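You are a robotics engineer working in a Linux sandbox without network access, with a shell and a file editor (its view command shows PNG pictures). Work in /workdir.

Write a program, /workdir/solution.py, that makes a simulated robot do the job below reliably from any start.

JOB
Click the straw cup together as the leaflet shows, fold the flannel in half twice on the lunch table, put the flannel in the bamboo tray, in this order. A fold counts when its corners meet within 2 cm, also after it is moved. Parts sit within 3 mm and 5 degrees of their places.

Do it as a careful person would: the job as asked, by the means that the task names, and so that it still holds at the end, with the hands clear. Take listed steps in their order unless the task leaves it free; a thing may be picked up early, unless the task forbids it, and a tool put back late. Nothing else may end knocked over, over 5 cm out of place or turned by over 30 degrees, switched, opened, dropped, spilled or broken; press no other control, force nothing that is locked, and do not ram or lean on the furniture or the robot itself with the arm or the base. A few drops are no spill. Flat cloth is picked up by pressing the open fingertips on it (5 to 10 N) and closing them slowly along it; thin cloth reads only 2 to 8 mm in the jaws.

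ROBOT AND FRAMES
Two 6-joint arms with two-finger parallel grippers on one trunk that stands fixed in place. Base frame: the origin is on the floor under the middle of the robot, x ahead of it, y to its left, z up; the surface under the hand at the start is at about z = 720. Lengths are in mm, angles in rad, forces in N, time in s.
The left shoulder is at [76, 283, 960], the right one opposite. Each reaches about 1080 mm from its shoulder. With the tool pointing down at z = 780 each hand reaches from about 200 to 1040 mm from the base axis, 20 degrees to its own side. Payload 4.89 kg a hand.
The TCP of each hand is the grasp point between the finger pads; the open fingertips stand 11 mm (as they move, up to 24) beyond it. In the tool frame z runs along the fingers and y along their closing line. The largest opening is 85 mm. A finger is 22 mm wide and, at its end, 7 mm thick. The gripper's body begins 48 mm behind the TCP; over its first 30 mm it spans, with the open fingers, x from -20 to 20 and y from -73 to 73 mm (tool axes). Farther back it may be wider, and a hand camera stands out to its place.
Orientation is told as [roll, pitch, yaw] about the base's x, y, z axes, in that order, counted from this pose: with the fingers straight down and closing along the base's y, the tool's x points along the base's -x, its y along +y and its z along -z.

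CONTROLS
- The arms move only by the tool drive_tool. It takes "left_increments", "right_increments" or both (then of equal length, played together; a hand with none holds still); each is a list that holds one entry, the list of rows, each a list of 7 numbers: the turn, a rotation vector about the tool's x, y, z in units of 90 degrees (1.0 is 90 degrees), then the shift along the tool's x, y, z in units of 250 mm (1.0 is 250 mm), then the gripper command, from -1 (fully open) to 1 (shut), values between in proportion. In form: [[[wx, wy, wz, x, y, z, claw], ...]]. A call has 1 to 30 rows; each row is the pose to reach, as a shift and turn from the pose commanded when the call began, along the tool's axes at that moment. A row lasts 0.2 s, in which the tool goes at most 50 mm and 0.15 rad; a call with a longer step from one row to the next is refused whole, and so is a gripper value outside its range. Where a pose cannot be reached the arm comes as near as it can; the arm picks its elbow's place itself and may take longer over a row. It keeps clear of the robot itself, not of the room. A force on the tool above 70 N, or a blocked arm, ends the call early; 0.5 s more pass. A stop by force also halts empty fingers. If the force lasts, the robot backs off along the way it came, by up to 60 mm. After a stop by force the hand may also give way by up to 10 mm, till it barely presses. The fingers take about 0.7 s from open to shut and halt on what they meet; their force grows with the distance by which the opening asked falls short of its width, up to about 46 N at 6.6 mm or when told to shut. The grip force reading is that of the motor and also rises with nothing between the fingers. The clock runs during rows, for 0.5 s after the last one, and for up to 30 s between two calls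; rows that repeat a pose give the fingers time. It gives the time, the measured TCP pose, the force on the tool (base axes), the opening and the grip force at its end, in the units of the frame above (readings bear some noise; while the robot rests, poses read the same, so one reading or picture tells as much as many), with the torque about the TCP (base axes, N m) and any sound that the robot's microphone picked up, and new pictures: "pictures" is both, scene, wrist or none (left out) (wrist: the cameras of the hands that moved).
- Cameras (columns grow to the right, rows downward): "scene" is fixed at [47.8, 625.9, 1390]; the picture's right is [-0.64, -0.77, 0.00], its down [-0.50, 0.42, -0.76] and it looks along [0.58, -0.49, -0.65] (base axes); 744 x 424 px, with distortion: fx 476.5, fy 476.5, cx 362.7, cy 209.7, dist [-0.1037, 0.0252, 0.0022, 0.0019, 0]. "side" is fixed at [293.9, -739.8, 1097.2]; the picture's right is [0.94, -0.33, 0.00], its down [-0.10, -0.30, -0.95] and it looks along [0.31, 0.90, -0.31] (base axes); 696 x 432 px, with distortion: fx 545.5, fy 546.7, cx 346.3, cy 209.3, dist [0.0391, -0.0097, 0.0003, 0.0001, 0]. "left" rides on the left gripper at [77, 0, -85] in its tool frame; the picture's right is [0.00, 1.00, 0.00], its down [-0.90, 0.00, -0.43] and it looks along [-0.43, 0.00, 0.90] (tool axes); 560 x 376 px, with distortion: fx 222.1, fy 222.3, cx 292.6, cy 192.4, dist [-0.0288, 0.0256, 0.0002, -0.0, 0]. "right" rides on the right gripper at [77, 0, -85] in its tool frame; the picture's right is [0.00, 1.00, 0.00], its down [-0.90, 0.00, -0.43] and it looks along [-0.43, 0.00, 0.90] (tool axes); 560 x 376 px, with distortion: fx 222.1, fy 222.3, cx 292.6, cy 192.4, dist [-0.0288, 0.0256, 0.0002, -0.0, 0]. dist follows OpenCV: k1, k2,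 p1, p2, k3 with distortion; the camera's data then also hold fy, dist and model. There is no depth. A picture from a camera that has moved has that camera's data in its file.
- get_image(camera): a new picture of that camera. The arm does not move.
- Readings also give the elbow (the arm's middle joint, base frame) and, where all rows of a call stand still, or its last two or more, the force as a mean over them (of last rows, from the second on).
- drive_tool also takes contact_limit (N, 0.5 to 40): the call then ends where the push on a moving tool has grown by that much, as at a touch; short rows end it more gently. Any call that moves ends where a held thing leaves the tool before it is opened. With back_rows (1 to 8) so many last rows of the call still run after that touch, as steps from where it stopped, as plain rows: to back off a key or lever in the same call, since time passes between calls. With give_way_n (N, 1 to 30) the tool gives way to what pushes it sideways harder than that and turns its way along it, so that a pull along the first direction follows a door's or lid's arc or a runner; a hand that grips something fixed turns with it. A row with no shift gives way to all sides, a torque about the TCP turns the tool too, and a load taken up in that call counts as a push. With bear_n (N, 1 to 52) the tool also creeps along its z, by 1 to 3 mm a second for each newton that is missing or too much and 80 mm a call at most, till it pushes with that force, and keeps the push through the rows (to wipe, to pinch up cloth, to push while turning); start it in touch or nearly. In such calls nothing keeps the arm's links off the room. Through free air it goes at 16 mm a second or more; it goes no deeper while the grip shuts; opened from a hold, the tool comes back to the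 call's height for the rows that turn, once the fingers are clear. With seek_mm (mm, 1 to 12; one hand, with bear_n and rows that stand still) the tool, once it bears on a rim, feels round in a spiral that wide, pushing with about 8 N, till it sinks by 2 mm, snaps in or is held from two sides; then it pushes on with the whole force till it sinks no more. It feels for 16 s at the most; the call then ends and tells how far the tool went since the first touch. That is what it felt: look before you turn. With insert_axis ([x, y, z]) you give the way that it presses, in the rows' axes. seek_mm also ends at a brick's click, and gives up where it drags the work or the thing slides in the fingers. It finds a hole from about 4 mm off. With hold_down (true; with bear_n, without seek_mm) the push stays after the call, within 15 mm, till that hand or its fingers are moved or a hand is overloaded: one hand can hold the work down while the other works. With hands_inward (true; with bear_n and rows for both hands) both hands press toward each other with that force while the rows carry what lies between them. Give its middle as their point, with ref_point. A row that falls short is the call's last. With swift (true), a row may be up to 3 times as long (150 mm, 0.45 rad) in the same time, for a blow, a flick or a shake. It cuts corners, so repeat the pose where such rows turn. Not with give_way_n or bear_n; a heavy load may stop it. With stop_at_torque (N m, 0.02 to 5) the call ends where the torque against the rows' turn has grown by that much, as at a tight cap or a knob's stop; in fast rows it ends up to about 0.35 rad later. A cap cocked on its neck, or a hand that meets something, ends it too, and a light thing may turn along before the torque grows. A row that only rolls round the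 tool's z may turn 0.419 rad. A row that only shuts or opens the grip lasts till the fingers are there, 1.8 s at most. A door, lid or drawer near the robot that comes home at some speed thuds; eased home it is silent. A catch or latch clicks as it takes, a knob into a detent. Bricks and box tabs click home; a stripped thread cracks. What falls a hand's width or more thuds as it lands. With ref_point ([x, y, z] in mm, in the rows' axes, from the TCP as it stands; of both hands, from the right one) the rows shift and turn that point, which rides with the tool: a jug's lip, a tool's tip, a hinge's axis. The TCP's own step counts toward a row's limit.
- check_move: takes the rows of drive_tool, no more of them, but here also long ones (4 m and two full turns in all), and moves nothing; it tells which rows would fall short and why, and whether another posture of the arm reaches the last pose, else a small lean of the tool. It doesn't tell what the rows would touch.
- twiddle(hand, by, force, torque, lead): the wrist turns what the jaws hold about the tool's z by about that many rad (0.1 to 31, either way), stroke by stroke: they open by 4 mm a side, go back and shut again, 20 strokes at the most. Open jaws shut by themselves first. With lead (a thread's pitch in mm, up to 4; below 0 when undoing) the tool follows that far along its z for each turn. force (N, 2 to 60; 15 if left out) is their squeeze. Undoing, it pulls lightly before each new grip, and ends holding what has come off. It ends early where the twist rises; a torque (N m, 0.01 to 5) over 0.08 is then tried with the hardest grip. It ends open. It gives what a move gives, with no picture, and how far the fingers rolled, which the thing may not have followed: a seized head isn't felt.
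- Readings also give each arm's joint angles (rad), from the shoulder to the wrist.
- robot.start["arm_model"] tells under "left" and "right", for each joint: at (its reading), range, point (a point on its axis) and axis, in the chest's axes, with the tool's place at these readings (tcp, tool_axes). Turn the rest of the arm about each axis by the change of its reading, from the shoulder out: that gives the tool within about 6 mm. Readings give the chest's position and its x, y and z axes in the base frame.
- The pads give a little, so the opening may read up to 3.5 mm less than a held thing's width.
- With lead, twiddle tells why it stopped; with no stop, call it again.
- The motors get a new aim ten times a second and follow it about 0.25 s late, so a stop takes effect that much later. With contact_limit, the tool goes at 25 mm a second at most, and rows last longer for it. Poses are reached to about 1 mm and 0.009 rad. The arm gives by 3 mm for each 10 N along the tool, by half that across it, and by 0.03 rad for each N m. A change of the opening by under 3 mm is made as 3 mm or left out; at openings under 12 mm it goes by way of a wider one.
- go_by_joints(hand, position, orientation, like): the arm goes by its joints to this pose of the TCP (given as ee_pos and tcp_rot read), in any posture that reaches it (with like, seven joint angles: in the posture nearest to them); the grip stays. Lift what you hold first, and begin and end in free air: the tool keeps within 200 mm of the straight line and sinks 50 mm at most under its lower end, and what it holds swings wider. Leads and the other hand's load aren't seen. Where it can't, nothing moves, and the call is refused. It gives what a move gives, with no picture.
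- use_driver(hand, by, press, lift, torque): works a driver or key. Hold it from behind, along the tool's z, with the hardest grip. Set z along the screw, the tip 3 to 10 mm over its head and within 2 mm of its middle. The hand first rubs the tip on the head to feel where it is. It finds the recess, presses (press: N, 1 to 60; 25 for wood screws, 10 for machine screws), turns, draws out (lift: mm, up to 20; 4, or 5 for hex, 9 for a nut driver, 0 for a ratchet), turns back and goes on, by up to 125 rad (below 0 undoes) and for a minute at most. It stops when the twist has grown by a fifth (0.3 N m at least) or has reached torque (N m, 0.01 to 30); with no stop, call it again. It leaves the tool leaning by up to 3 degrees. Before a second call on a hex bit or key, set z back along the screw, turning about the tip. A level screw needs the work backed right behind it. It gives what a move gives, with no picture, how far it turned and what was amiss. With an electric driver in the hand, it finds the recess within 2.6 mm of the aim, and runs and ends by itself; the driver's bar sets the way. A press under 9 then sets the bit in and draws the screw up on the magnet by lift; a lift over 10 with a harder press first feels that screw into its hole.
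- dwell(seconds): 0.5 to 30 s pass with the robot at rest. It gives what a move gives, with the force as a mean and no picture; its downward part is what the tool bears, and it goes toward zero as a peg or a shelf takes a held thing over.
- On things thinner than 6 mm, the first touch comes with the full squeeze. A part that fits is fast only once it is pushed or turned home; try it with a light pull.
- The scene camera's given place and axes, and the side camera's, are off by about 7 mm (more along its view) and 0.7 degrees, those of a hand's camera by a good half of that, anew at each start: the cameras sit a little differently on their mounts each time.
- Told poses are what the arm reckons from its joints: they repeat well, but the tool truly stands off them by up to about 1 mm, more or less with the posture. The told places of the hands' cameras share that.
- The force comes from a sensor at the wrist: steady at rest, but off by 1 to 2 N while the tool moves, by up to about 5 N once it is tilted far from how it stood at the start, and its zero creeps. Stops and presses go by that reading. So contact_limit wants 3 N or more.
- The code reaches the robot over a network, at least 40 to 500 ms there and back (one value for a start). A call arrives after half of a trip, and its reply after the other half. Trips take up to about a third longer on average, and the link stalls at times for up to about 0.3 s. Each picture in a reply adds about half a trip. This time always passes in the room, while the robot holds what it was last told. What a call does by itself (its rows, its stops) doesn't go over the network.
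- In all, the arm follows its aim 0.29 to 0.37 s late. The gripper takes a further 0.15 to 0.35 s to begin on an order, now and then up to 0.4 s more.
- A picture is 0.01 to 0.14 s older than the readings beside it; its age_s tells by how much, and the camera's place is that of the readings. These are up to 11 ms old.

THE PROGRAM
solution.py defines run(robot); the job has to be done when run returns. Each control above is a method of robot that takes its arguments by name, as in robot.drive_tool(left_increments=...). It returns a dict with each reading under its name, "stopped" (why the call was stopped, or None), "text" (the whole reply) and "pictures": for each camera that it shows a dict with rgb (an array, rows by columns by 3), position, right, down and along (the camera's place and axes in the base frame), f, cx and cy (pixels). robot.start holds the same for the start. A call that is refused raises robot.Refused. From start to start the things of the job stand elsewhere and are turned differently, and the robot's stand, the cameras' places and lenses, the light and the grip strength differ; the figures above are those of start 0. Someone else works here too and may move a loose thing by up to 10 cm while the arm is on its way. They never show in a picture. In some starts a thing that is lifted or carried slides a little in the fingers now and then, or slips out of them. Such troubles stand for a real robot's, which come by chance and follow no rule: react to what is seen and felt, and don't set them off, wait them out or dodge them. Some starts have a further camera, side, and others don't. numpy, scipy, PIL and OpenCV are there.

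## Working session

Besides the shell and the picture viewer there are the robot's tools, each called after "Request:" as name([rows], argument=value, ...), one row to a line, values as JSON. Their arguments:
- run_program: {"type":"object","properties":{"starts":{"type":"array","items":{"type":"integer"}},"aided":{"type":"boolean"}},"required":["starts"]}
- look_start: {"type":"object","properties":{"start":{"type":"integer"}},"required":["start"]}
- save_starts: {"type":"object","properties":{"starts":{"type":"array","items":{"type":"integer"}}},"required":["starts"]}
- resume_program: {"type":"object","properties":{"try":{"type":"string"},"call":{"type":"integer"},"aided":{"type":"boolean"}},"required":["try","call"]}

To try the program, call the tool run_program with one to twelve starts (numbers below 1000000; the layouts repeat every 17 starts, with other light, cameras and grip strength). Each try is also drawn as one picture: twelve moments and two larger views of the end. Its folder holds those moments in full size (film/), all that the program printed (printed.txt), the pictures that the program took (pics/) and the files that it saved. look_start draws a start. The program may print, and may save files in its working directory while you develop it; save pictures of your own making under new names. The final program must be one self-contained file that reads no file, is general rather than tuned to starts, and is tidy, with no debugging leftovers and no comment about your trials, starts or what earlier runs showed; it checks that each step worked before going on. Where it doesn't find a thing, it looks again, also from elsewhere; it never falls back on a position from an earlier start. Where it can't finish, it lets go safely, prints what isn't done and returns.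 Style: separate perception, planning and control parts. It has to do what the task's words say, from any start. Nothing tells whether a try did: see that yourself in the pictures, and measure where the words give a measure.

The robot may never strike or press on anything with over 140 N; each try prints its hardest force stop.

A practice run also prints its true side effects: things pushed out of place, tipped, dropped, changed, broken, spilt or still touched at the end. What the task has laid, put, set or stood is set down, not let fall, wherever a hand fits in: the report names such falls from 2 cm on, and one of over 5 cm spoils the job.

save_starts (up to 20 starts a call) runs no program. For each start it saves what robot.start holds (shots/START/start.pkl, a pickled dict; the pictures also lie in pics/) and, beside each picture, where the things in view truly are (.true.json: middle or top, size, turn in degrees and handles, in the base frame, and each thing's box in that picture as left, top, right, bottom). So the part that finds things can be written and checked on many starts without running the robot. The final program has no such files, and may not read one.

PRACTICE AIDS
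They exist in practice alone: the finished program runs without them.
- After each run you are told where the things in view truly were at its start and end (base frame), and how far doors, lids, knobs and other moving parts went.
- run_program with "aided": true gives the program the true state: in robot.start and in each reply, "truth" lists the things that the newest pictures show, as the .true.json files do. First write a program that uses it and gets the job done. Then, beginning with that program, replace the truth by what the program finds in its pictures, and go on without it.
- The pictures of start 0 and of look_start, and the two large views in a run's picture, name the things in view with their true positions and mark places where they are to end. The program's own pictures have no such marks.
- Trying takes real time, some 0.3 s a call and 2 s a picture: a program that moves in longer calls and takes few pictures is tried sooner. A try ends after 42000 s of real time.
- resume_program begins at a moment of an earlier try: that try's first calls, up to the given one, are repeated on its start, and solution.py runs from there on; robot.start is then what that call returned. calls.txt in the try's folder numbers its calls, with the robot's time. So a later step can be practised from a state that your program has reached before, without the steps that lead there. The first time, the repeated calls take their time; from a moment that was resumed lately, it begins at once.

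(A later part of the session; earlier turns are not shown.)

```bash
cd /workdir; cat src/i_flannel.py
```

```text
# ---------------------------------------------------------------------------
# The job: the flannel
# ---------------------------------------------------------------------------

class FlannelJob:
    """Both hands spread the flannel and fold it once; the left one folds it again and takes it to the tray."""

    def __init__(self, rig, scene):
        self.rig, self.scene, self.left, self.right = rig, scene, rig.left, rig.right
        self.sides = {rig.left: 1, rig.right: -1}
        self.patch = None           # the flannel as last seen
        self.laid = False           # once it has been, its near hem is the one that hung free
        self.facing = 135.0         # heading from its middle to where its four corners meet once it is folded

    def spot(self, ahead, aside=0.0, z=0.0):
        """A place counted from the table's edge and the middle of the free strip."""
        return np.array([self.scene.edge + ahead, self.scene.cloth_line + aside, z])

    def park(self, arm):
        side = self.sides[arm]
        place = self.spot(200, 308, 250) if arm is self.left else self.spot(170, -452, 260)
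        if side * (arm.aim.place[1] - place[1]) < -30 or arm.aim.place[2] < TRAVEL_LEVEL:
            arm.go(*arm.over_to(Way(place, pointing_down(0), WIDE_OPEN)))

    def look_down(self, arm, place, height):
        self.park(self.right if arm is self.left else self.left)
        return arm.look(*arm.over_to(camera_on(place, height, arm.base), 150))

    def observe(self, arm, near, level=3.0, height=420.0):
        """Find the whole flannel, from above; level is how high its outline lies."""
        for shift in (0, 0, 0, 200 * Y, -400 * Y):
            patch = find_flannel(self.look_down(arm, near + shift, height), self.scene.edge, level)
            if patch and patch.whole:
                self.patch = patch
                return patch
            near, height = patch.centre if patch else near + shift, min(height + 35, 470)
        raise Trouble('the flannel is not to be seen as a whole')

    def feel_heights(self, arm, pinch):
        """Touch down with one fingertip after the other; gives the heights of the inner and the outer one."""
        def touch(inner, outer):
            start = replace(pinch, lean=30).pose(inner, outer, pinch.opening)
            arm.go(start._replace(opening=pinch.opening), step=10)
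            if not arm.touch(start.place - 35 * Z, 3.5, step=3):
                raise Trouble('the fingers met nothing where the flannel should be')
            return np.array([inner, outer]) + arm.tcp[2] - start.place[2]

        inner, _ = touch(pinch.thickness + 14, 22)
        _, outer = touch(inner + 14, min(inner - pinch.thickness, 5) + 6)
        return inner, outer

    def find_footing(self, arm, pinch, steps):
        """Feel the heights; where the outer finger lands on the board or on the cloth, step off it."""
        inner, outer = self.feel_heights(arm, pinch)
        for _ in range(steps):
            if outer > 2.5:
                arm.shift(15 * Z)
                if self.scene.inset(pinch.spot + (pinch.opening + 7) * pinch.outward)[0] > -15:
                    pinch.opening -= 6
                else:
                    pinch.spot = pinch.spot + 7 * pinch.outward
                inner, outer = self.feel_heights(arm, pinch)
        if steps and outer > 2.5:
            raise Trouble('the outer finger does not get down to the table')
        return inner, outer

    def pinch(self, pinches, force=10.0, steps=2):
        """Set the open fingers on the cloth and close them along it; gives the height of the cloth's top."""
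        drive = self.rig.drive
        drive({arm: arm.over_to(p.pose(p.thickness + 30, 38, p.opening)._replace(opening=p.opening), 130)
               for arm, p in pinches.items()})
        heights = {arm: self.find_footing(arm, p, steps) for arm, p in pinches.items()}
        drive({arm: pinches[arm].closing(inner - GIVE * force - .7, outer - GIVE * force)
               for arm, (inner, outer) in heights.items()}, hold=1, lenient=True)
        drive({arm: [Way(arm.aim.place + 15 * Z)] for arm in pinches}, step=10)
        self.check_hold(*pinches)
        return max(inner for inner, _ in heights.values())

    @staticmethod
    def check_hold(*arms):
        if min(arm.gap for arm in arms) < .6:
            raise Trouble('the flannel is not between the fingers')

    def slide(self, arm, start, goal, spin=0.0):
        """Push the cloth over the table under the open fingertips."""
        arm.go(*arm.over_to(Way(at(start, 75), pointing_down(70), WIDE_OPEN)))
        if not arm.touch(at(start, 8), 4):
            raise Trouble('the fingers met nothing where the flannel should be')
        z = arm.tcp[2] - 1.5
        arm.go(Way(at(start, z)), Way(at(goal, z), pointing_down(70 + spin)), Way(at(goal, z + 4)), step=20)
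        arm.shift(50 * Z)

    def corners_to_lift(self):
        """Two neighbouring corners, the right one first, after bringing them within reach of both hands."""
        goal = self.spot(180, -27)
        for remaining in (2, 1, 0):
            pairs = self.patch.corner_pairs(-X if self.laid else X)
            if not pairs:
                raise Trouble('the flannel shows no two corners')
            right, left = sorted(pairs[0], key=lambda tip: tip.place[1])
            askew = heading(left.place - right.place) - 90
            if not remaining or abs(askew) < 50 and distance(self.patch.centre, goal) < 90:
                return right, left
            self.slide(self.left, self.patch.centre, goal, np.clip(-askew, -45, 45))
            self.observe(self.left, goal + 25 * X, height=360)

    def lay_out(self):
        """Lift the flannel by two corners, let it hang out and draw it flat onto the table."""
        drive = self.rig.drive
        self.observe(self.left, self.patch.centre if self.patch else self.spot(250, 128))
        tips = self.corners_to_lift()
        self.park(self.left)
        for arm in (self.right, self.left):
            self.pinch({arm: corner_pinch(tips, self.patch.centre, self.sides[arm], arm.base)}, 9, steps=0)
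        drive({arm: [Way(at(arm.aim.place, 160), pointing_down(arm.yaw)),
                     Way(self.spot(155, side * 95, 350), pointing_down(-70 * side))]
               for arm, side in self.sides.items()}, step=35)
        drive({arm: [Way(self.spot(155, side * 165, 350))] for arm, side in self.sides.items()},
              step=3, contact_limit=3)
        self.check_hold(*self.sides)
        drive({arm: laying_ways(self.scene, arm.tcp[1] - 3 * side, side) for arm, side in self.sides.items()}, step=28)
        drive({arm: smoothing_ways(arm.aim, side) for arm, side in self.sides.items()}, step=20)
        self.laid = True

    def lies_neatly(self, folds):
        """Look whether the flannel lies as it should after so many folds."""
        ahead, aside, level, height = ((245, -12, 3, 420), (165, -12, 7, 330), (150, 90, 12, 300))[folds]
        return self.observe(self.right, self.spot(ahead, aside), level, height).is_neat(folds)

    def keep_to_the_strip(self):
        """Draw a flat flannel that has come to lie near the board or the tray back to the middle."""
        astray = self.scene.cloth_line - self.patch.centre[1]
        if abs(astray) > ASTRAY:
            start = self.patch.centre + np.sign(astray) * .4 * CLOTH_SIDE * Y
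            self.slide(self.right, start, start + astray * Y)
            if not self.lies_neatly(0):
                raise Trouble('the flannel does not lie flat')

    def turn_over(self, folds):
        """Carry out the hands' parts in a fold."""
        self.pinch({arm: fold.pinch for arm, fold in folds.items()}, 11)
        self.rig.drive({arm: fold.over() for arm, fold in folds.items()}, step=20)
        self.check_hold(*folds)
        self.rig.drive({arm: fold.out() for arm, fold in folds.items()}, step=20)

    def fold_once(self):
        """Carry the far hem over onto the near one."""
        self.keep_to_the_strip()
        self.turn_over({arm: first_fold(self.patch.corners(), side) for arm, side in self.sides.items()})

    def fold_again(self):
        """Carry the strip's right end over onto its left end."""
        self.park(self.right)
        self.turn_over({self.left: second_fold(self.patch.corners())})

    def fold(self):
        """Lay out, fold and fold again; a look after each step tells whether to go on, repeat it or begin anew."""
        steps, done = (self.lay_out, self.fold_once, self.fold_again), 0
        for _ in range(9):
            with suppress(Trouble):
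                persist(self.rig, steps[done], 1)
            done = next((count for count in (done + 1, done) if count and self.lies_neatly(count - 1)), 0)
            if done == len(steps):
                return
        raise Trouble('it does not come to lie neatly')

    def find_tray(self):
        near = self.spot(235, 338, TRAY_RIM)
        for shift, height in ((0, 400), (-60 * X, 440), (80 * Y + 60 * X, 440)):
            view = self.look_down(self.left, near + shift, height)
            tray = find_rectangle([view], (TRAY_SIDE,) * 2, near, 180)
            if tray:
                return tray
        raise Trouble('the tray is nowhere to be seen')

    def scoop_up(self):
        """Get all four layers of the packet's open corner between the fingers; gives the scoop and its level."""
        arm = self.left
        for remaining in (2, 1, 0):
            scoop = corner_scoop(self.patch, self.facing)
            level = self.pinch({arm: scoop}) - 1.5
            if arm.gap > FOUR_LAYERS or not remaining:
                return scoop, level
            arm.go(*scoop.letting_go(at(scoop.spot, level + 4)), step=20)
            self.observe(self.right, self.patch.centre, 12, 300)

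    def carry_to_tray(self):
        """Draw the packet by its open corner, so that the layers cannot shift there, into the tray."""
        arm = self.left
        tray = self.find_tray()
        scoop, level = self.scoop_up()
        drag, out, facing = drag_to_tray(scoop, level, self.patch.centre, tray)
        arm.go(scoop.leaning(at(scoop.spot, level + 25), CARRYING_LEAN, 16), step=10)
        arm.go(*drag, step=22)
        self.check_hold(arm)
        arm.go(*out, step=20)
        self.facing = facing
        tray_now = self.find_tray()
        if not lies_in(self.observe(arm, tray.centre, 12, 300), tray_now):
            raise Trouble('the flannel does not come to lie in the tray')

    def put_in_tray(self):
        persist(self.rig, self.carry_to_tray, 3, lambda: self.observe(self.left, self.patch.centre, 12, 300))
        if not self.patch.is_neat(2):
            raise Trouble('the flannel has come apart on the way')
```

```bash
cd /workdir; cat src/g_control.py src/j_run.py; cat tmp/build.py tmp/quick.py tmp/var.py tmp/ed.py
```

```text
# ---------------------------------------------------------------------------
# Control
# ---------------------------------------------------------------------------

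class Arm:
    """One arm: its readings, the pose last commanded, and its simple moves."""

    def __init__(self, rig, side):
        self.rig, self.side, self.camera = rig, side, Camera()
        self.base = at(rig.robot.start['arm_model'][side]['point'][0], 0)
        self.aim = Way(self.tcp, self.tool_axes, WIDE_OPEN)

    def reading(self, name):
        return np.array(self.rig.readings[f'{self.side}_{name}'], float)

    @property
    def tcp(self):
        return self.reading('ee_pos') - self.rig.table_height * Z

    @property
    def tool_axes(self):
        return Rotation.from_euler('xyz', self.reading('tcp_rot')).as_matrix() @ pointing_down(0)

    @property
    def gap(self):
        return float(self.reading('finger_gap'))

    @property
    def force(self):
        return self.reading('contact_force')

    @property
    def laden(self):
        return self.gap > 1.5 and self.reading('grip_force') > 4

    @property
    def yaw(self):
        return attitude(self.aim.axes, heading(self.aim.place - self.base))[1]

    def take_pose_as_aim(self):
        self.aim = Way(self.tcp, self.tool_axes, self.aim.opening)

    def row(self, way):
        turning = Rotation.from_matrix(self.aim.axes.T @ way.axes).as_rotvec() / (np.pi / 2)
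        shift = (way.place - self.aim.place) @ self.aim.axes / 250
        return [float(v) for v in (*turning, *shift, np.clip(1 - 2 * way.opening / WIDE_OPEN, -1, 1))]

    def between(self, start, end, count):
        """Poses from one to another, turning the way that the wrist's last joint allows."""
        (lean, yaw), (last_lean, last_yaw) = (attitude(w.axes, heading(w.place - self.base)) for w in (start, end))
        return [Way(start.place + t * (end.place - start.place),
                    Rotation.from_rotvec(lean + t * (last_lean - lean)).as_matrix()
                    @ pointing_down(yaw + t * (last_yaw - yaw)), end.opening)
                for t in np.arange(1, count + 1) / count]

    def rows_needed(self, start, end, step):
        axes = [start.axes] + [way.axes for way in self.between(start, end, 6)]
        turning = 6 * max(Rotation.from_matrix(a.T @ b).magnitude() for a, b in zip(axes, axes[1:]))
        return max(1, int(np.ceil(max(np.linalg.norm(end.place - start.place) / step, turning / .135))))

    def can_reach(self, *ways):
        rows, start = [], self.aim
        for way in ways:
            way = way._replace(opening=self.aim.opening)
            rows += [self.row(w) for w in self.between(start, way, 4)]
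            start = way
        return 'short' not in self.rig.robot.check_move(**{f'{self.side}_increments': [rows]})['text']

    def go(self, *ways, **options):
        return self.rig.drive({self: ways}, **options)

    def look(self, *ways, **options):
        """Move, come to rest and take a picture."""
        self.go(*(ways or [Way()]), hold=2, pictures='wrist', **options)
        return View(self.rig.pictures[self.side], self.camera, self.rig.table_height,
                    self.tcp, self.tool_axes, self.gap)

    def risen(self, level):
        return within_reach(self.aim._replace(place=at(self.aim.place, max(level, self.aim.place[2]))), self.base)

    def over_to(self, way, level=TRAVEL_LEVEL):
        """The ways that rise to a level, cross, and come down to a pose, or as near to it as the arm reaches."""
        level = max(level, min(self.aim.place[2], way.place[2]))
        above = way._replace(place=at(way.place, max(level, way.place[2])))
        return [self.risen(level), within_reach(above, self.base), within_reach(way, self.base)]

    def shift(self, by, **options):
        return self.go(Way(self.aim.place + by), **options)

    def touch(self, place, force, step=4):
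        """Move toward a place; tells whether something was met on the way."""
        return self.go(Way(place), step=step, contact_limit=force)

    def centre(self, point, target):
        """Bring a point of the tool frame exactly above a target."""
        for _ in range(3):
            error = (target - self.tcp - self.tool_axes @ point) * [1, 1, 0]
            if np.linalg.norm(error) < .25:
                break
            self.shift(error, hold=1)

    def press(self, force, resting, until):
        """Push down, by steps, till the force has grown this much or a condition holds; then ease off."""
        start = self.tcp[2]
        for share in (.5, .8, 1, 1, 1):
            missing = share * force - (self.force[2] - resting)
            if until() or start - self.tcp[2] > 9 or (share == 1 and missing < 2):
                break
            self.shift(-GIVE * abs(self.aim.axes[2, 2]).clip(.5) * max(missing, 2) * Z, step=3, hold=1)
        for _ in range(3):
            if self.force[2] - resting > 4:
                self.shift(GIVE * (self.force[2] - resting) * Z)

    def tap_for_hole(self, rim):
        """Set a long part down at ever more places around, where dragging its tip would only swing it.

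        rim is the hand's level when the tip meets the rim.
        """
        middle = self.aim.place
        around = [radius * towards(angle) for radius, count in ((1.8, 6), (3.6, 12)) for angle in np.arange(count) * 360 / count]
        for offset in [0 * X] + around:
            self.go(Way(at(self.aim.place, rim + 4)), Way(at(middle + offset, rim + 4)), hold=1)
            if not self.touch(at(middle + offset, rim - 10), 3.5, step=1.5):
                return

    def feel_for_hole(self):
        self.go(Way(), hold=2, bear_n=12, seek_mm=4, insert_axis=[float(v) for v in -Z @ self.aim.axes])
        self.shift(Z * GIVE * max(self.force[2], 0))
        self.take_pose_as_aim()

    def let_go(self):
        """Set down whatever the fingers hold, open them and rise."""
        if self.aim.opening == WIDE_OPEN and self.tcp[2] > TRAVEL_LEVEL:
            return
        self.take_pose_as_aim()
        if self.laden:
            self.go(Way(at(self.aim.place, 28)), step=4, contact_limit=5, lenient=True)
        self.go(Way(opening=min(self.gap + 24, WIDE_OPEN)), hold=2, lenient=True)
        self.go(self.risen(TRAVEL_LEVEL), step=25, lenient=True)


class Rig:
    """The robot: plays ways as rows, for one arm or both together."""

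    def __init__(self, robot):
        self.robot, self.readings, self.pictures = robot, robot.start, {}
        self.table_height, self.clicks = TABLE_HEIGHT, 0
        self.left, self.right = Arm(self, 'left'), Arm(self, 'right')

    def set_table_level(self, z):
        self.table_height += z
        for arm in (self.left, self.right):
            arm.aim = arm.aim._replace(place=arm.aim.place - z * Z)

    def drive(self, paths, step=45, hold=0, pictures=None, lenient=False, **options):
        """Tells whether the move was stopped; a stop that the options do not ask for is a Trouble."""
        poses = {arm: [arm.aim] for arm in paths}
        for ways in zip(*paths.values()):
            ends = {arm: Way(*(old if new is None else new for old, new in zip(poses[arm][-1], way)))
                    for arm, way in zip(paths, ways)}
            count = max(arm.rows_needed(poses[arm][-1], ends[arm], step) for arm in paths)
            for arm in paths:
                poses[arm] += arm.between(poses[arm][-1], ends[arm], count)
        poses = {arm: rows[1:] + rows[-1:] * hold for arm, rows in poses.items()}
        while any(poses.values()):
            count = min(self._rows_for_a_call(arm, rows) for arm, rows in poses.items())
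            wanted = {'pictures': pictures} if pictures and all(len(rows) == count for rows in poses.values()) else {}
            stopped = self._play({arm: rows[:count] for arm, rows in poses.items()}, lenient, **options, **wanted)
            loosened = re.search(r'row (\d+).*left the tool', str(stopped))
            if loosened:        # whether the hold is lost is told by the opening, after the move
                return self.drive({arm: rows[max(int(loosened[1]) - 1, 0):] for arm, rows in poses.items()},
                                  step, 0, pictures, lenient, **options)
            if stopped and not (options or lenient):
                raise Trouble(f'a move was stopped: {stopped}')
            if stopped:
                return True
            poses = {arm: rows[count:] for arm, rows in poses.items()}
        return False

    @staticmethod
    def _rows_for_a_call(arm, rows):
        turned = [Rotation.from_matrix(arm.aim.axes.T @ way.axes).magnitude() for way in rows[:30]]
        return next((i for i, angle in enumerate(turned) if angle > 2.9), len(turned))

    def _play(self, poses, lenient, **options):
        rows = {f'{arm.side}_increments': [[arm.row(way) for way in ways]] for arm, ways in poses.items()}
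        try:
            reply = self.robot.drive_tool(**rows, **options)
        except self.robot.Refused as refusal:
            raise Trouble(f'a move was refused: {refusal}') from refusal
        self.readings, self.pictures = reply, reply.get('pictures', {})
        self.clicks += any(sound in str(reply.get('heard', '')) for sound in ('snap', 'click'))
        for arm, ways in poses.items():
            arm.aim = ways[-1]
        short = [arm for arm in poses if f'{arm.side} hand out of reach' in reply['text']]
        for arm in poses:
            adrift = np.linalg.norm(arm.force) < 2.5 and np.linalg.norm(arm.tcp - arm.aim.place) > 2
            if reply['stopped'] or short or adrift:
                arm.take_pose_as_aim()
        if short and not lenient:
            raise Trouble(f'the {short[0].side} hand does not reach')
        return reply['stopped'] or bool(short)


def persist(rig, step, tries, recover=None):
    """Run a step till it ends without a Trouble; after each one the hands let go, and recover prepares the next try."""
    for attempt in range(tries):
        try:
            if attempt and recover:
                recover()
            return step()
        except Trouble:
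            for arm in (rig.left, rig.right):
                arm.let_go()
            if attempt == tries - 1:
                raise


# ---------------------------------------------------------------------------
# The whole job
# ---------------------------------------------------------------------------

def run(robot):
    rig, scene = Rig(robot), Scene()
    lookout = Lookout(rig, scene)
    cup, flannel = CupJob(rig, scene, lookout), FlannelJob(rig, scene)
    steps = (('find the things', lookout.survey, 2, True),
             ('clear the holder out of the way', cup.clear_the_strip, 1, True),
             ('click the cup together', cup.assemble, 1, False),
             ('fold the flannel twice', flannel.fold, 1, True),
             ('put the flannel in the tray', flannel.put_in_tray, 1, True))
    rig.left.go(*rig.left.over_to(Way(np.array([560.0, 330, 335]), pointing_down(0), WIDE_OPEN)), lenient=True)
    for index, (name, step, tries, needed_later) in enumerate(steps):
        try:
            persist(rig, step, tries)
        except Trouble as trouble:
            print(f'Not done: {name} ({trouble}).')
            if needed_later:
                for later in steps[index + 1:]:
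                    print(f'Not done: {later[0]}.')
                return
import glob,sys
src=''.join(open(f).read() for f in sorted(glob.glob('/workdir/src/[a-y]_*.py')))
for extra in sys.argv[1:]: src+=open(f'/workdir/tmp/{extra}.py').read()
open('/workdir/solution.py','w').write(src); compile(src,'solution.py','exec'); print(len(src.split('\n')),'lines')

def _quick(s):
    sc = s.scene; t = _truth('lunch'); sc.edge = t['top'][0] - 403
    b = _truth('parts board'); c = at(b['centre'], 8); a = b['yaw'] + 90
    sc.board = Rectangle(c, a, np.array([c + i * 82.5 * towards(a) + j * 115 * towards(a + 90) for i, j in ((1, 1), (-1, 1), (-1, -1), (1, -1))]))
    for k in (HOLDER,) + PARTS:
        t = _truth(_TN[k.name])
        if t: sc.bodies[k] = Body(k, at(t['centre'], t['foot_top_z'][0] - 720), Z)
    sc.handles = _truth('holder')['yaw']
    next(s.overviews())
Lookout.survey = _quick
_obs = FlannelJob.observe
def _obs2(s, arm, *a, **k):
    p = _obs(s, arm, *a, **k)
    if arm is s.right and not arm.camera.mount.any() and p.area > .93 * 292 ** 2:
        e = at(p.corners().mean(0) - np.mean(_truth('flannel')['own_corners'], 0) - [-1.5, .5, 0], 0)
        arm.camera.mount[:3] = -e @ np.column_stack([s.rig.pictures['right'][n] for n in ('right', 'down', 'along')])
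        p = s.patch = Patch(p.border - e, True); log('<< observe ', _fmt(p)); _cloth('seen')
    return p
FlannelJob.observe = _obs2
def _shot(s, arms, tag):
    s.rig.drive({a: [Way()] for a in arms}, pictures='wrist'); _cloth(tag)
def _turn_over(s, folds):
    s.pinch({arm: f.pinch for arm, f in folds.items()}, 11); _shot(s, folds, 'held')
    for arm, fold in folds.items():
        while fold.lean > 10 and not arm.can_reach(*fold.over()[3::2], *fold.out()[-3:]): fold.lean -= 10; log('!! lean: LESS')
    s.rig.drive({arm: f.over() for arm, f in folds.items()}, step=20, pictures='wrist'); _cloth('over')
    s.rig.drive({arm: f.out()[:-3] for arm, f in folds.items()}, step=20, pictures='wrist'); _cloth('opened')
    s.rig.drive({arm: f.out()[-3:] for arm, f in folds.items()}, step=20)
FlannelJob.turn_over = _turn_over

_go = Arm.go
def _go2(s, *ways, **o):
    if o.get('step') == 22:
        for k in range(0, 12, 3):
            r = _go(s, *ways[k:k + 3], pictures='wrist', **o); _cloth('drag'); log('   TRAY', _truth('bamboo')['centre'])
        return r
    return _go(s, *ways, **o)
Arm.go = _go2
_ORDER = [0,1,2,3,5,6,11,12,13,14,15,16]
_CAP = 400
def _variant(k):
    i = _ORDER.index(k) if k in _ORDER else 0
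    V = dict(DRAG_LIFT=(120, 120, 48, 48)[(i + 2) % 4], PIN2=bool(i % 2))
    if V['PIN2']: V['SECOND_FOLD_AIM'] = (-2, 2)
    globals().update(V); log('VAR', k, V)
def sub(f,a,b,n=1):
    f='/workdir/'+f; s=open(f).read(); assert s.count(a)>=1,(f,a); assert n is None or s.count(a)==n,(f,a,s.count(a)); open(f,'w').write(s.replace(a,b))
def cut(f,a,b,new):
    f='/workdir/'+f; s=open(f).read(); i=s.index(a); j=s.index(b,i+1) if b else len(s); open(f,'w').write(s[:i]+new+s[j:])
```

```bash
cd /workdir; cat tmp/build.py; ls tmp/*.py; cat tmp/dbg.py; cat tmp/nocup.py; cat tmp/full.py
```

```text
import glob,sys
src=''.join(open(f).read() for f in sorted(glob.glob('/workdir/src/[a-y]_*.py')))
for extra in sys.argv[1:]: src+=open(f'/workdir/tmp/{extra}.py').read()
open('/workdir/solution.py','w').write(src); compile(src,'solution.py','exec'); print(len(src.split('\n')),'lines')
tmp/an11.py
tmp/build.py
tmp/camlib.py
tmp/cases.py
tmp/col.py
tmp/cuponly.py
tmp/dbg.py
tmp/drop.py
tmp/e1.py
tmp/e10.py
tmp/e11.py
tmp/e12.py
tmp/e13.py
tmp/e14.py
tmp/e15.py
tmp/e16.py
tmp/e17.py
tmp/e18.py
tmp/e19.py
tmp/e2.py
tmp/e20.py
tmp/e21.py
tmp/e22.py
tmp/e23.py
tmp/e3.py
tmp/e4.py
tmp/e5.py
tmp/e6.py
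tmp/e7.py
tmp/e8.py
tmp/e9.py
tmp/ed.py
tmp/ev.py
tmp/exp10.py
tmp/exp11.py
tmp/exp12.py
tmp/exp13.py
tmp/exp14.py
tmp/exp14_full.py
tmp/exp7.py
tmp/exp8.py
tmp/exp9.py
tmp/explib.py
tmp/fs2.py
tmp/fs3.py
tmp/fs4.py
tmp/fs5.py
tmp/fs6.py
tmp/full.py
tmp/geo.py
tmp/lib.py
tmp/logtool.py
tmp/mock.py
tmp/mont.py
tmp/nocup.py
tmp/packs.py
tmp/pinchview.py
tmp/plib.py
tmp/quick.py
tmp/reach.py
tmp/room.py
tmp/t1.py
tmp/t10.py
tmp/t11.py
tmp/t12.py
tmp/t13.py
tmp/t14.py
tmp/t15.py
tmp/t16.py
tmp/t2.py
tmp/t20.py
tmp/t21.py
tmp/t22.py
tmp/t23.py
tmp/t24.py
tmp/t3.py
tmp/t4.py
tmp/t5.py
tmp/t6.py
tmp/t7.py
tmp/t8.py
tmp/t9.py
tmp/var.py


# ======== debugging tail ========
import time as _time, builtins as _b, traceback as _tb
np.set_printoptions(precision=1, suppress=True, linewidth=250)
_T = {}; _T0 = _time.time(); _RIG = []
_TN = dict(holder='holder', liner='liner', band='band', lid='lid', straw='blue', mouthpiece='mouth', cover='green')
def log(*a):
    with open('log.txt', 'a') as f: _b.print(*a, file=f)
def _truth(n):
    return next((t for k, t in _T.items() if n in k), None)
def _l(v, d=1): return np.round(np.asarray(v, float), d).tolist()
def _fmt(x):
    if isinstance(x, Kind): return x.name
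    if isinstance(x, Body):
        t = _truth(_TN[x.kind.name]); s = f'{x.kind.name} mid {_l(x.middle)} ax {_l(x.axis, 3)}'
        if t and np.linalg.norm(x.foot) > 250:
            s += f" ERR {_l(x.point(36 if x.kind is HOLDER else x.kind.height / 2) - np.array(t['centre']) + 720 * Z)} tilt {x.tilt:.0f}/{t['tilt']}"
        return s
    if isinstance(x, Way): return f'Way({_l(x.place)} yaw {attitude(x.axes, 0)[1]:.0f} lean {angle_between(-Z, x.axes[:, 2]):.0f})'
    if isinstance(x, Patch): return f'Patch(whole {x.whole} area {x.area / 292 ** 2:.3f} c {_l(x.centre[:2], 0)} hd {x.heading:.1f} sides {_l(x.sides(), 0)} rag {x.raggedness():.0f} corners {_l(x.corners()[:, :2], 0)})'
    if isinstance(x, Rectangle): return f'Rect({_l(x.centre)} {x.heading})'
    if isinstance(x, Tip): return f'Tip({_l(x.place[:2], 0)} {heading(x.inward):.0f} f{x.fault:.0f})'
    if isinstance(x, (tuple, list)): return '(' + ', '.join(_fmt(y) for y in x) + ')'
    if isinstance(x, np.ndarray): return str(_l(x))
    if isinstance(x, float): return f'{x:.2f}'
    if isinstance(x, Arm): return x.side
    if isinstance(x, (int, bool, str, type(None), np.bool_)): return str(x)
    return '.'
def _cloth(tag):
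    t = _truth('flannel')
    if t:
        C = np.array(t['own_corners']); log(f'   CLOTH {tag}', _l(C - 720 * Z, 0), 'open', t['lies_open'], 'top', t['top_z'] - 720, 'c', t['centre'][:2], 'max', round(max(distance(a, b) for a in C for b in C)))
def _trace(owner, name, after=None):
    f = owner[name] if isinstance(owner, dict) else getattr(owner, name)
    def g(*a, **k):
        if not isinstance(owner, dict): log(f'>> {name}', *(_fmt(x) for x in a[1:]))
        try: r = f(*a, **k)
        except Trouble as e:
            log(f'!! {name}: {e}'); raise
        if r is not None or isinstance(owner, dict): log(f'<< {name}', _fmt(a[0]) if isinstance(owner, dict) else '', _fmt(r))
        if after: after(a, r)
        return r
    if isinstance(owner, dict): owner[name] = g
    else: setattr(owner, name, g)
_play = Rig._play
def _play2(s, poses, lenient, **o):
    r = _play(s, poses, lenient, **o); R = s.readings
    for t in R.get('truth', []): _T[t['name']] = t
    extra = ' | '.join(l for l in R['text'].split('\n') if not any(k in l.split(':')[0] for k in ('time_s', 'ee_pos', 'tcp_rot', 'contact_force', 'mean force', 'ft_torque', 'finger_gap', 'grip_force', 'joint angles', 'elbow', 'joints allow', 'chest', 'stops so far', 'stopped')))
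    for a, w in poses.items():
        log(f"   {R['time_s']} {a.side[0]} n{len(w)} {_l(w[-1].place)} > {_l(a.tcp)} y{a.yaw:.0f} l{angle_between(-Z, a.tool_axes[:, 2]):.0f} F{_l(a.force)} g{a.gap}/{R[a.side + '_grip_force']}", *o.values(), str(r or '')[:75], extra)
    return r
Rig._play = _play2
def _parts(a, r):
    for n, k in _TN.items():
        t = _truth(k)
        if t: log('   TRUE', n, _l(np.array(t['centre']) - 720 * Z, 0), t['yaw'], t['tilt'], _l(np.array(t['foot_top_z']) - 720, 0))
def _one(a, r):
    k = a[1].kind if isinstance(a[1], Body) else a[1]; arm = a[0].arm
    if isinstance(r, Body): log('   HELD', _fmt(r.carried(arm.tcp, arm.tool_axes)))
    else: log('   SEEN', _fmt(a[0].scene.bodies[k]))
def _surveyed(a, r):
    s = a[0].scene; t = _truth('lunch'); log('   EDGE', s.edge, t and s.edge - t['top'][0], 'board', _fmt(s.board), _truth('board') and _truth('board')['centre'], 'mount', _l(a[0].arm.camera.mount * [1, 1, 1, 57, 57, 57], 2), 'table', a[0].rig.table_height)
    for b in s.bodies.values(): log('   SEEN', _fmt(b))
_ag = agreement
def _ag2(b, views, lowest=None):
    import sys
    r = _ag(b, views, lowest)
    if sys._getframe(1).f_code.co_name in ('sight_cup', 'is_still_there'): log(f'   AGREE {r:.2f}', _fmt(b))
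    return r
agreement = _ag2
for _n in ('search', 'search_seated', 'find_flannel', 'find_rectangle'): _trace(globals(), _n)
_trace(Lookout, 'survey', _surveyed); _trace(Lookout, 'take_stock', _surveyed); _trace(CupJob, 'bring_over_cup', _one); _trace(CupJob, 'assemble', _parts); _trace(Lookout, 'sight_cup', _one); _trace(CupJob, 'aim_straw', _one)
for _n in ('look_closely', 'search_widely'): _trace(Lookout, _n)
for _n in ('reach_for', 'move_holder', 'pick_up', 'lower_into_cup', 'press_from_above', 'add', 'take_back', 'lay_aside'): _trace(CupJob, _n)
for _n in ('let_go', 'feel_for_hole', 'tap_for_hole', 'press'): _trace(Arm, _n)
_trace(FlannelJob, 'observe', lambda a, r: _cloth('seen'))
for _n in ('corners_to_lift', 'lay_out', 'keep_to_the_strip', 'lies_neatly', 'slide', 'carry_to_tray', 'fold_once', 'fold_again', 'put_in_tray', 'feel_heights', 'pinch'): _trace(FlannelJob, _n)
_trace(FlannelJob, 'find_tray', lambda a, r: log('   TRUE tray', _truth('bamboo') and (_truth('bamboo')['centre'], _truth('bamboo')['yaw'] % 90)))
_run = run
def run(robot):
    for t in robot.start.get('truth', []): _T[t['name']] = t
    try: _MAIN(robot)
    except Exception: log(_tb.format_exc()); raise
    finally: log('REAL', round(_time.time() - _T0))
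_MAIN = _run


CupJob.assemble = lambda s: None
_HOLD = [[649,-45],[673,-20],[623,-55],[764,-62],[733,-114],[703,-32],[713,-18],[690,-163],[749,29],[707,-201],[752,-77],[714,-121],[682,9],[603,-72],[623,-136],[709,-54]]
def _layout():
    c = _truth('holder')['centre'][:2]; d = [distance(c, h) for h in _HOLD]
    return int(np.argmin(d)) if min(d) < 5 else 16
class _Cap(BaseException): pass
_play3 = Rig._play
def _play4(s, *a, **k):
    if s.readings['time_s'] > _CAP: log('!! CAP'); raise _Cap()
    return _play3(s, *a, **k)
Rig._play = _play4
_CAP = 480
def _MAIN(robot):
    _variant(_layout())
    try: _run(robot)
    except _Cap: pass

def _MAIN(robot):
    global ASTRAY
    if int(robot.start['left_ee_pos'][0] * 10) % 2: ASTRAY = 8
    log('VAR', ASTRAY)
    _run(robot)
```

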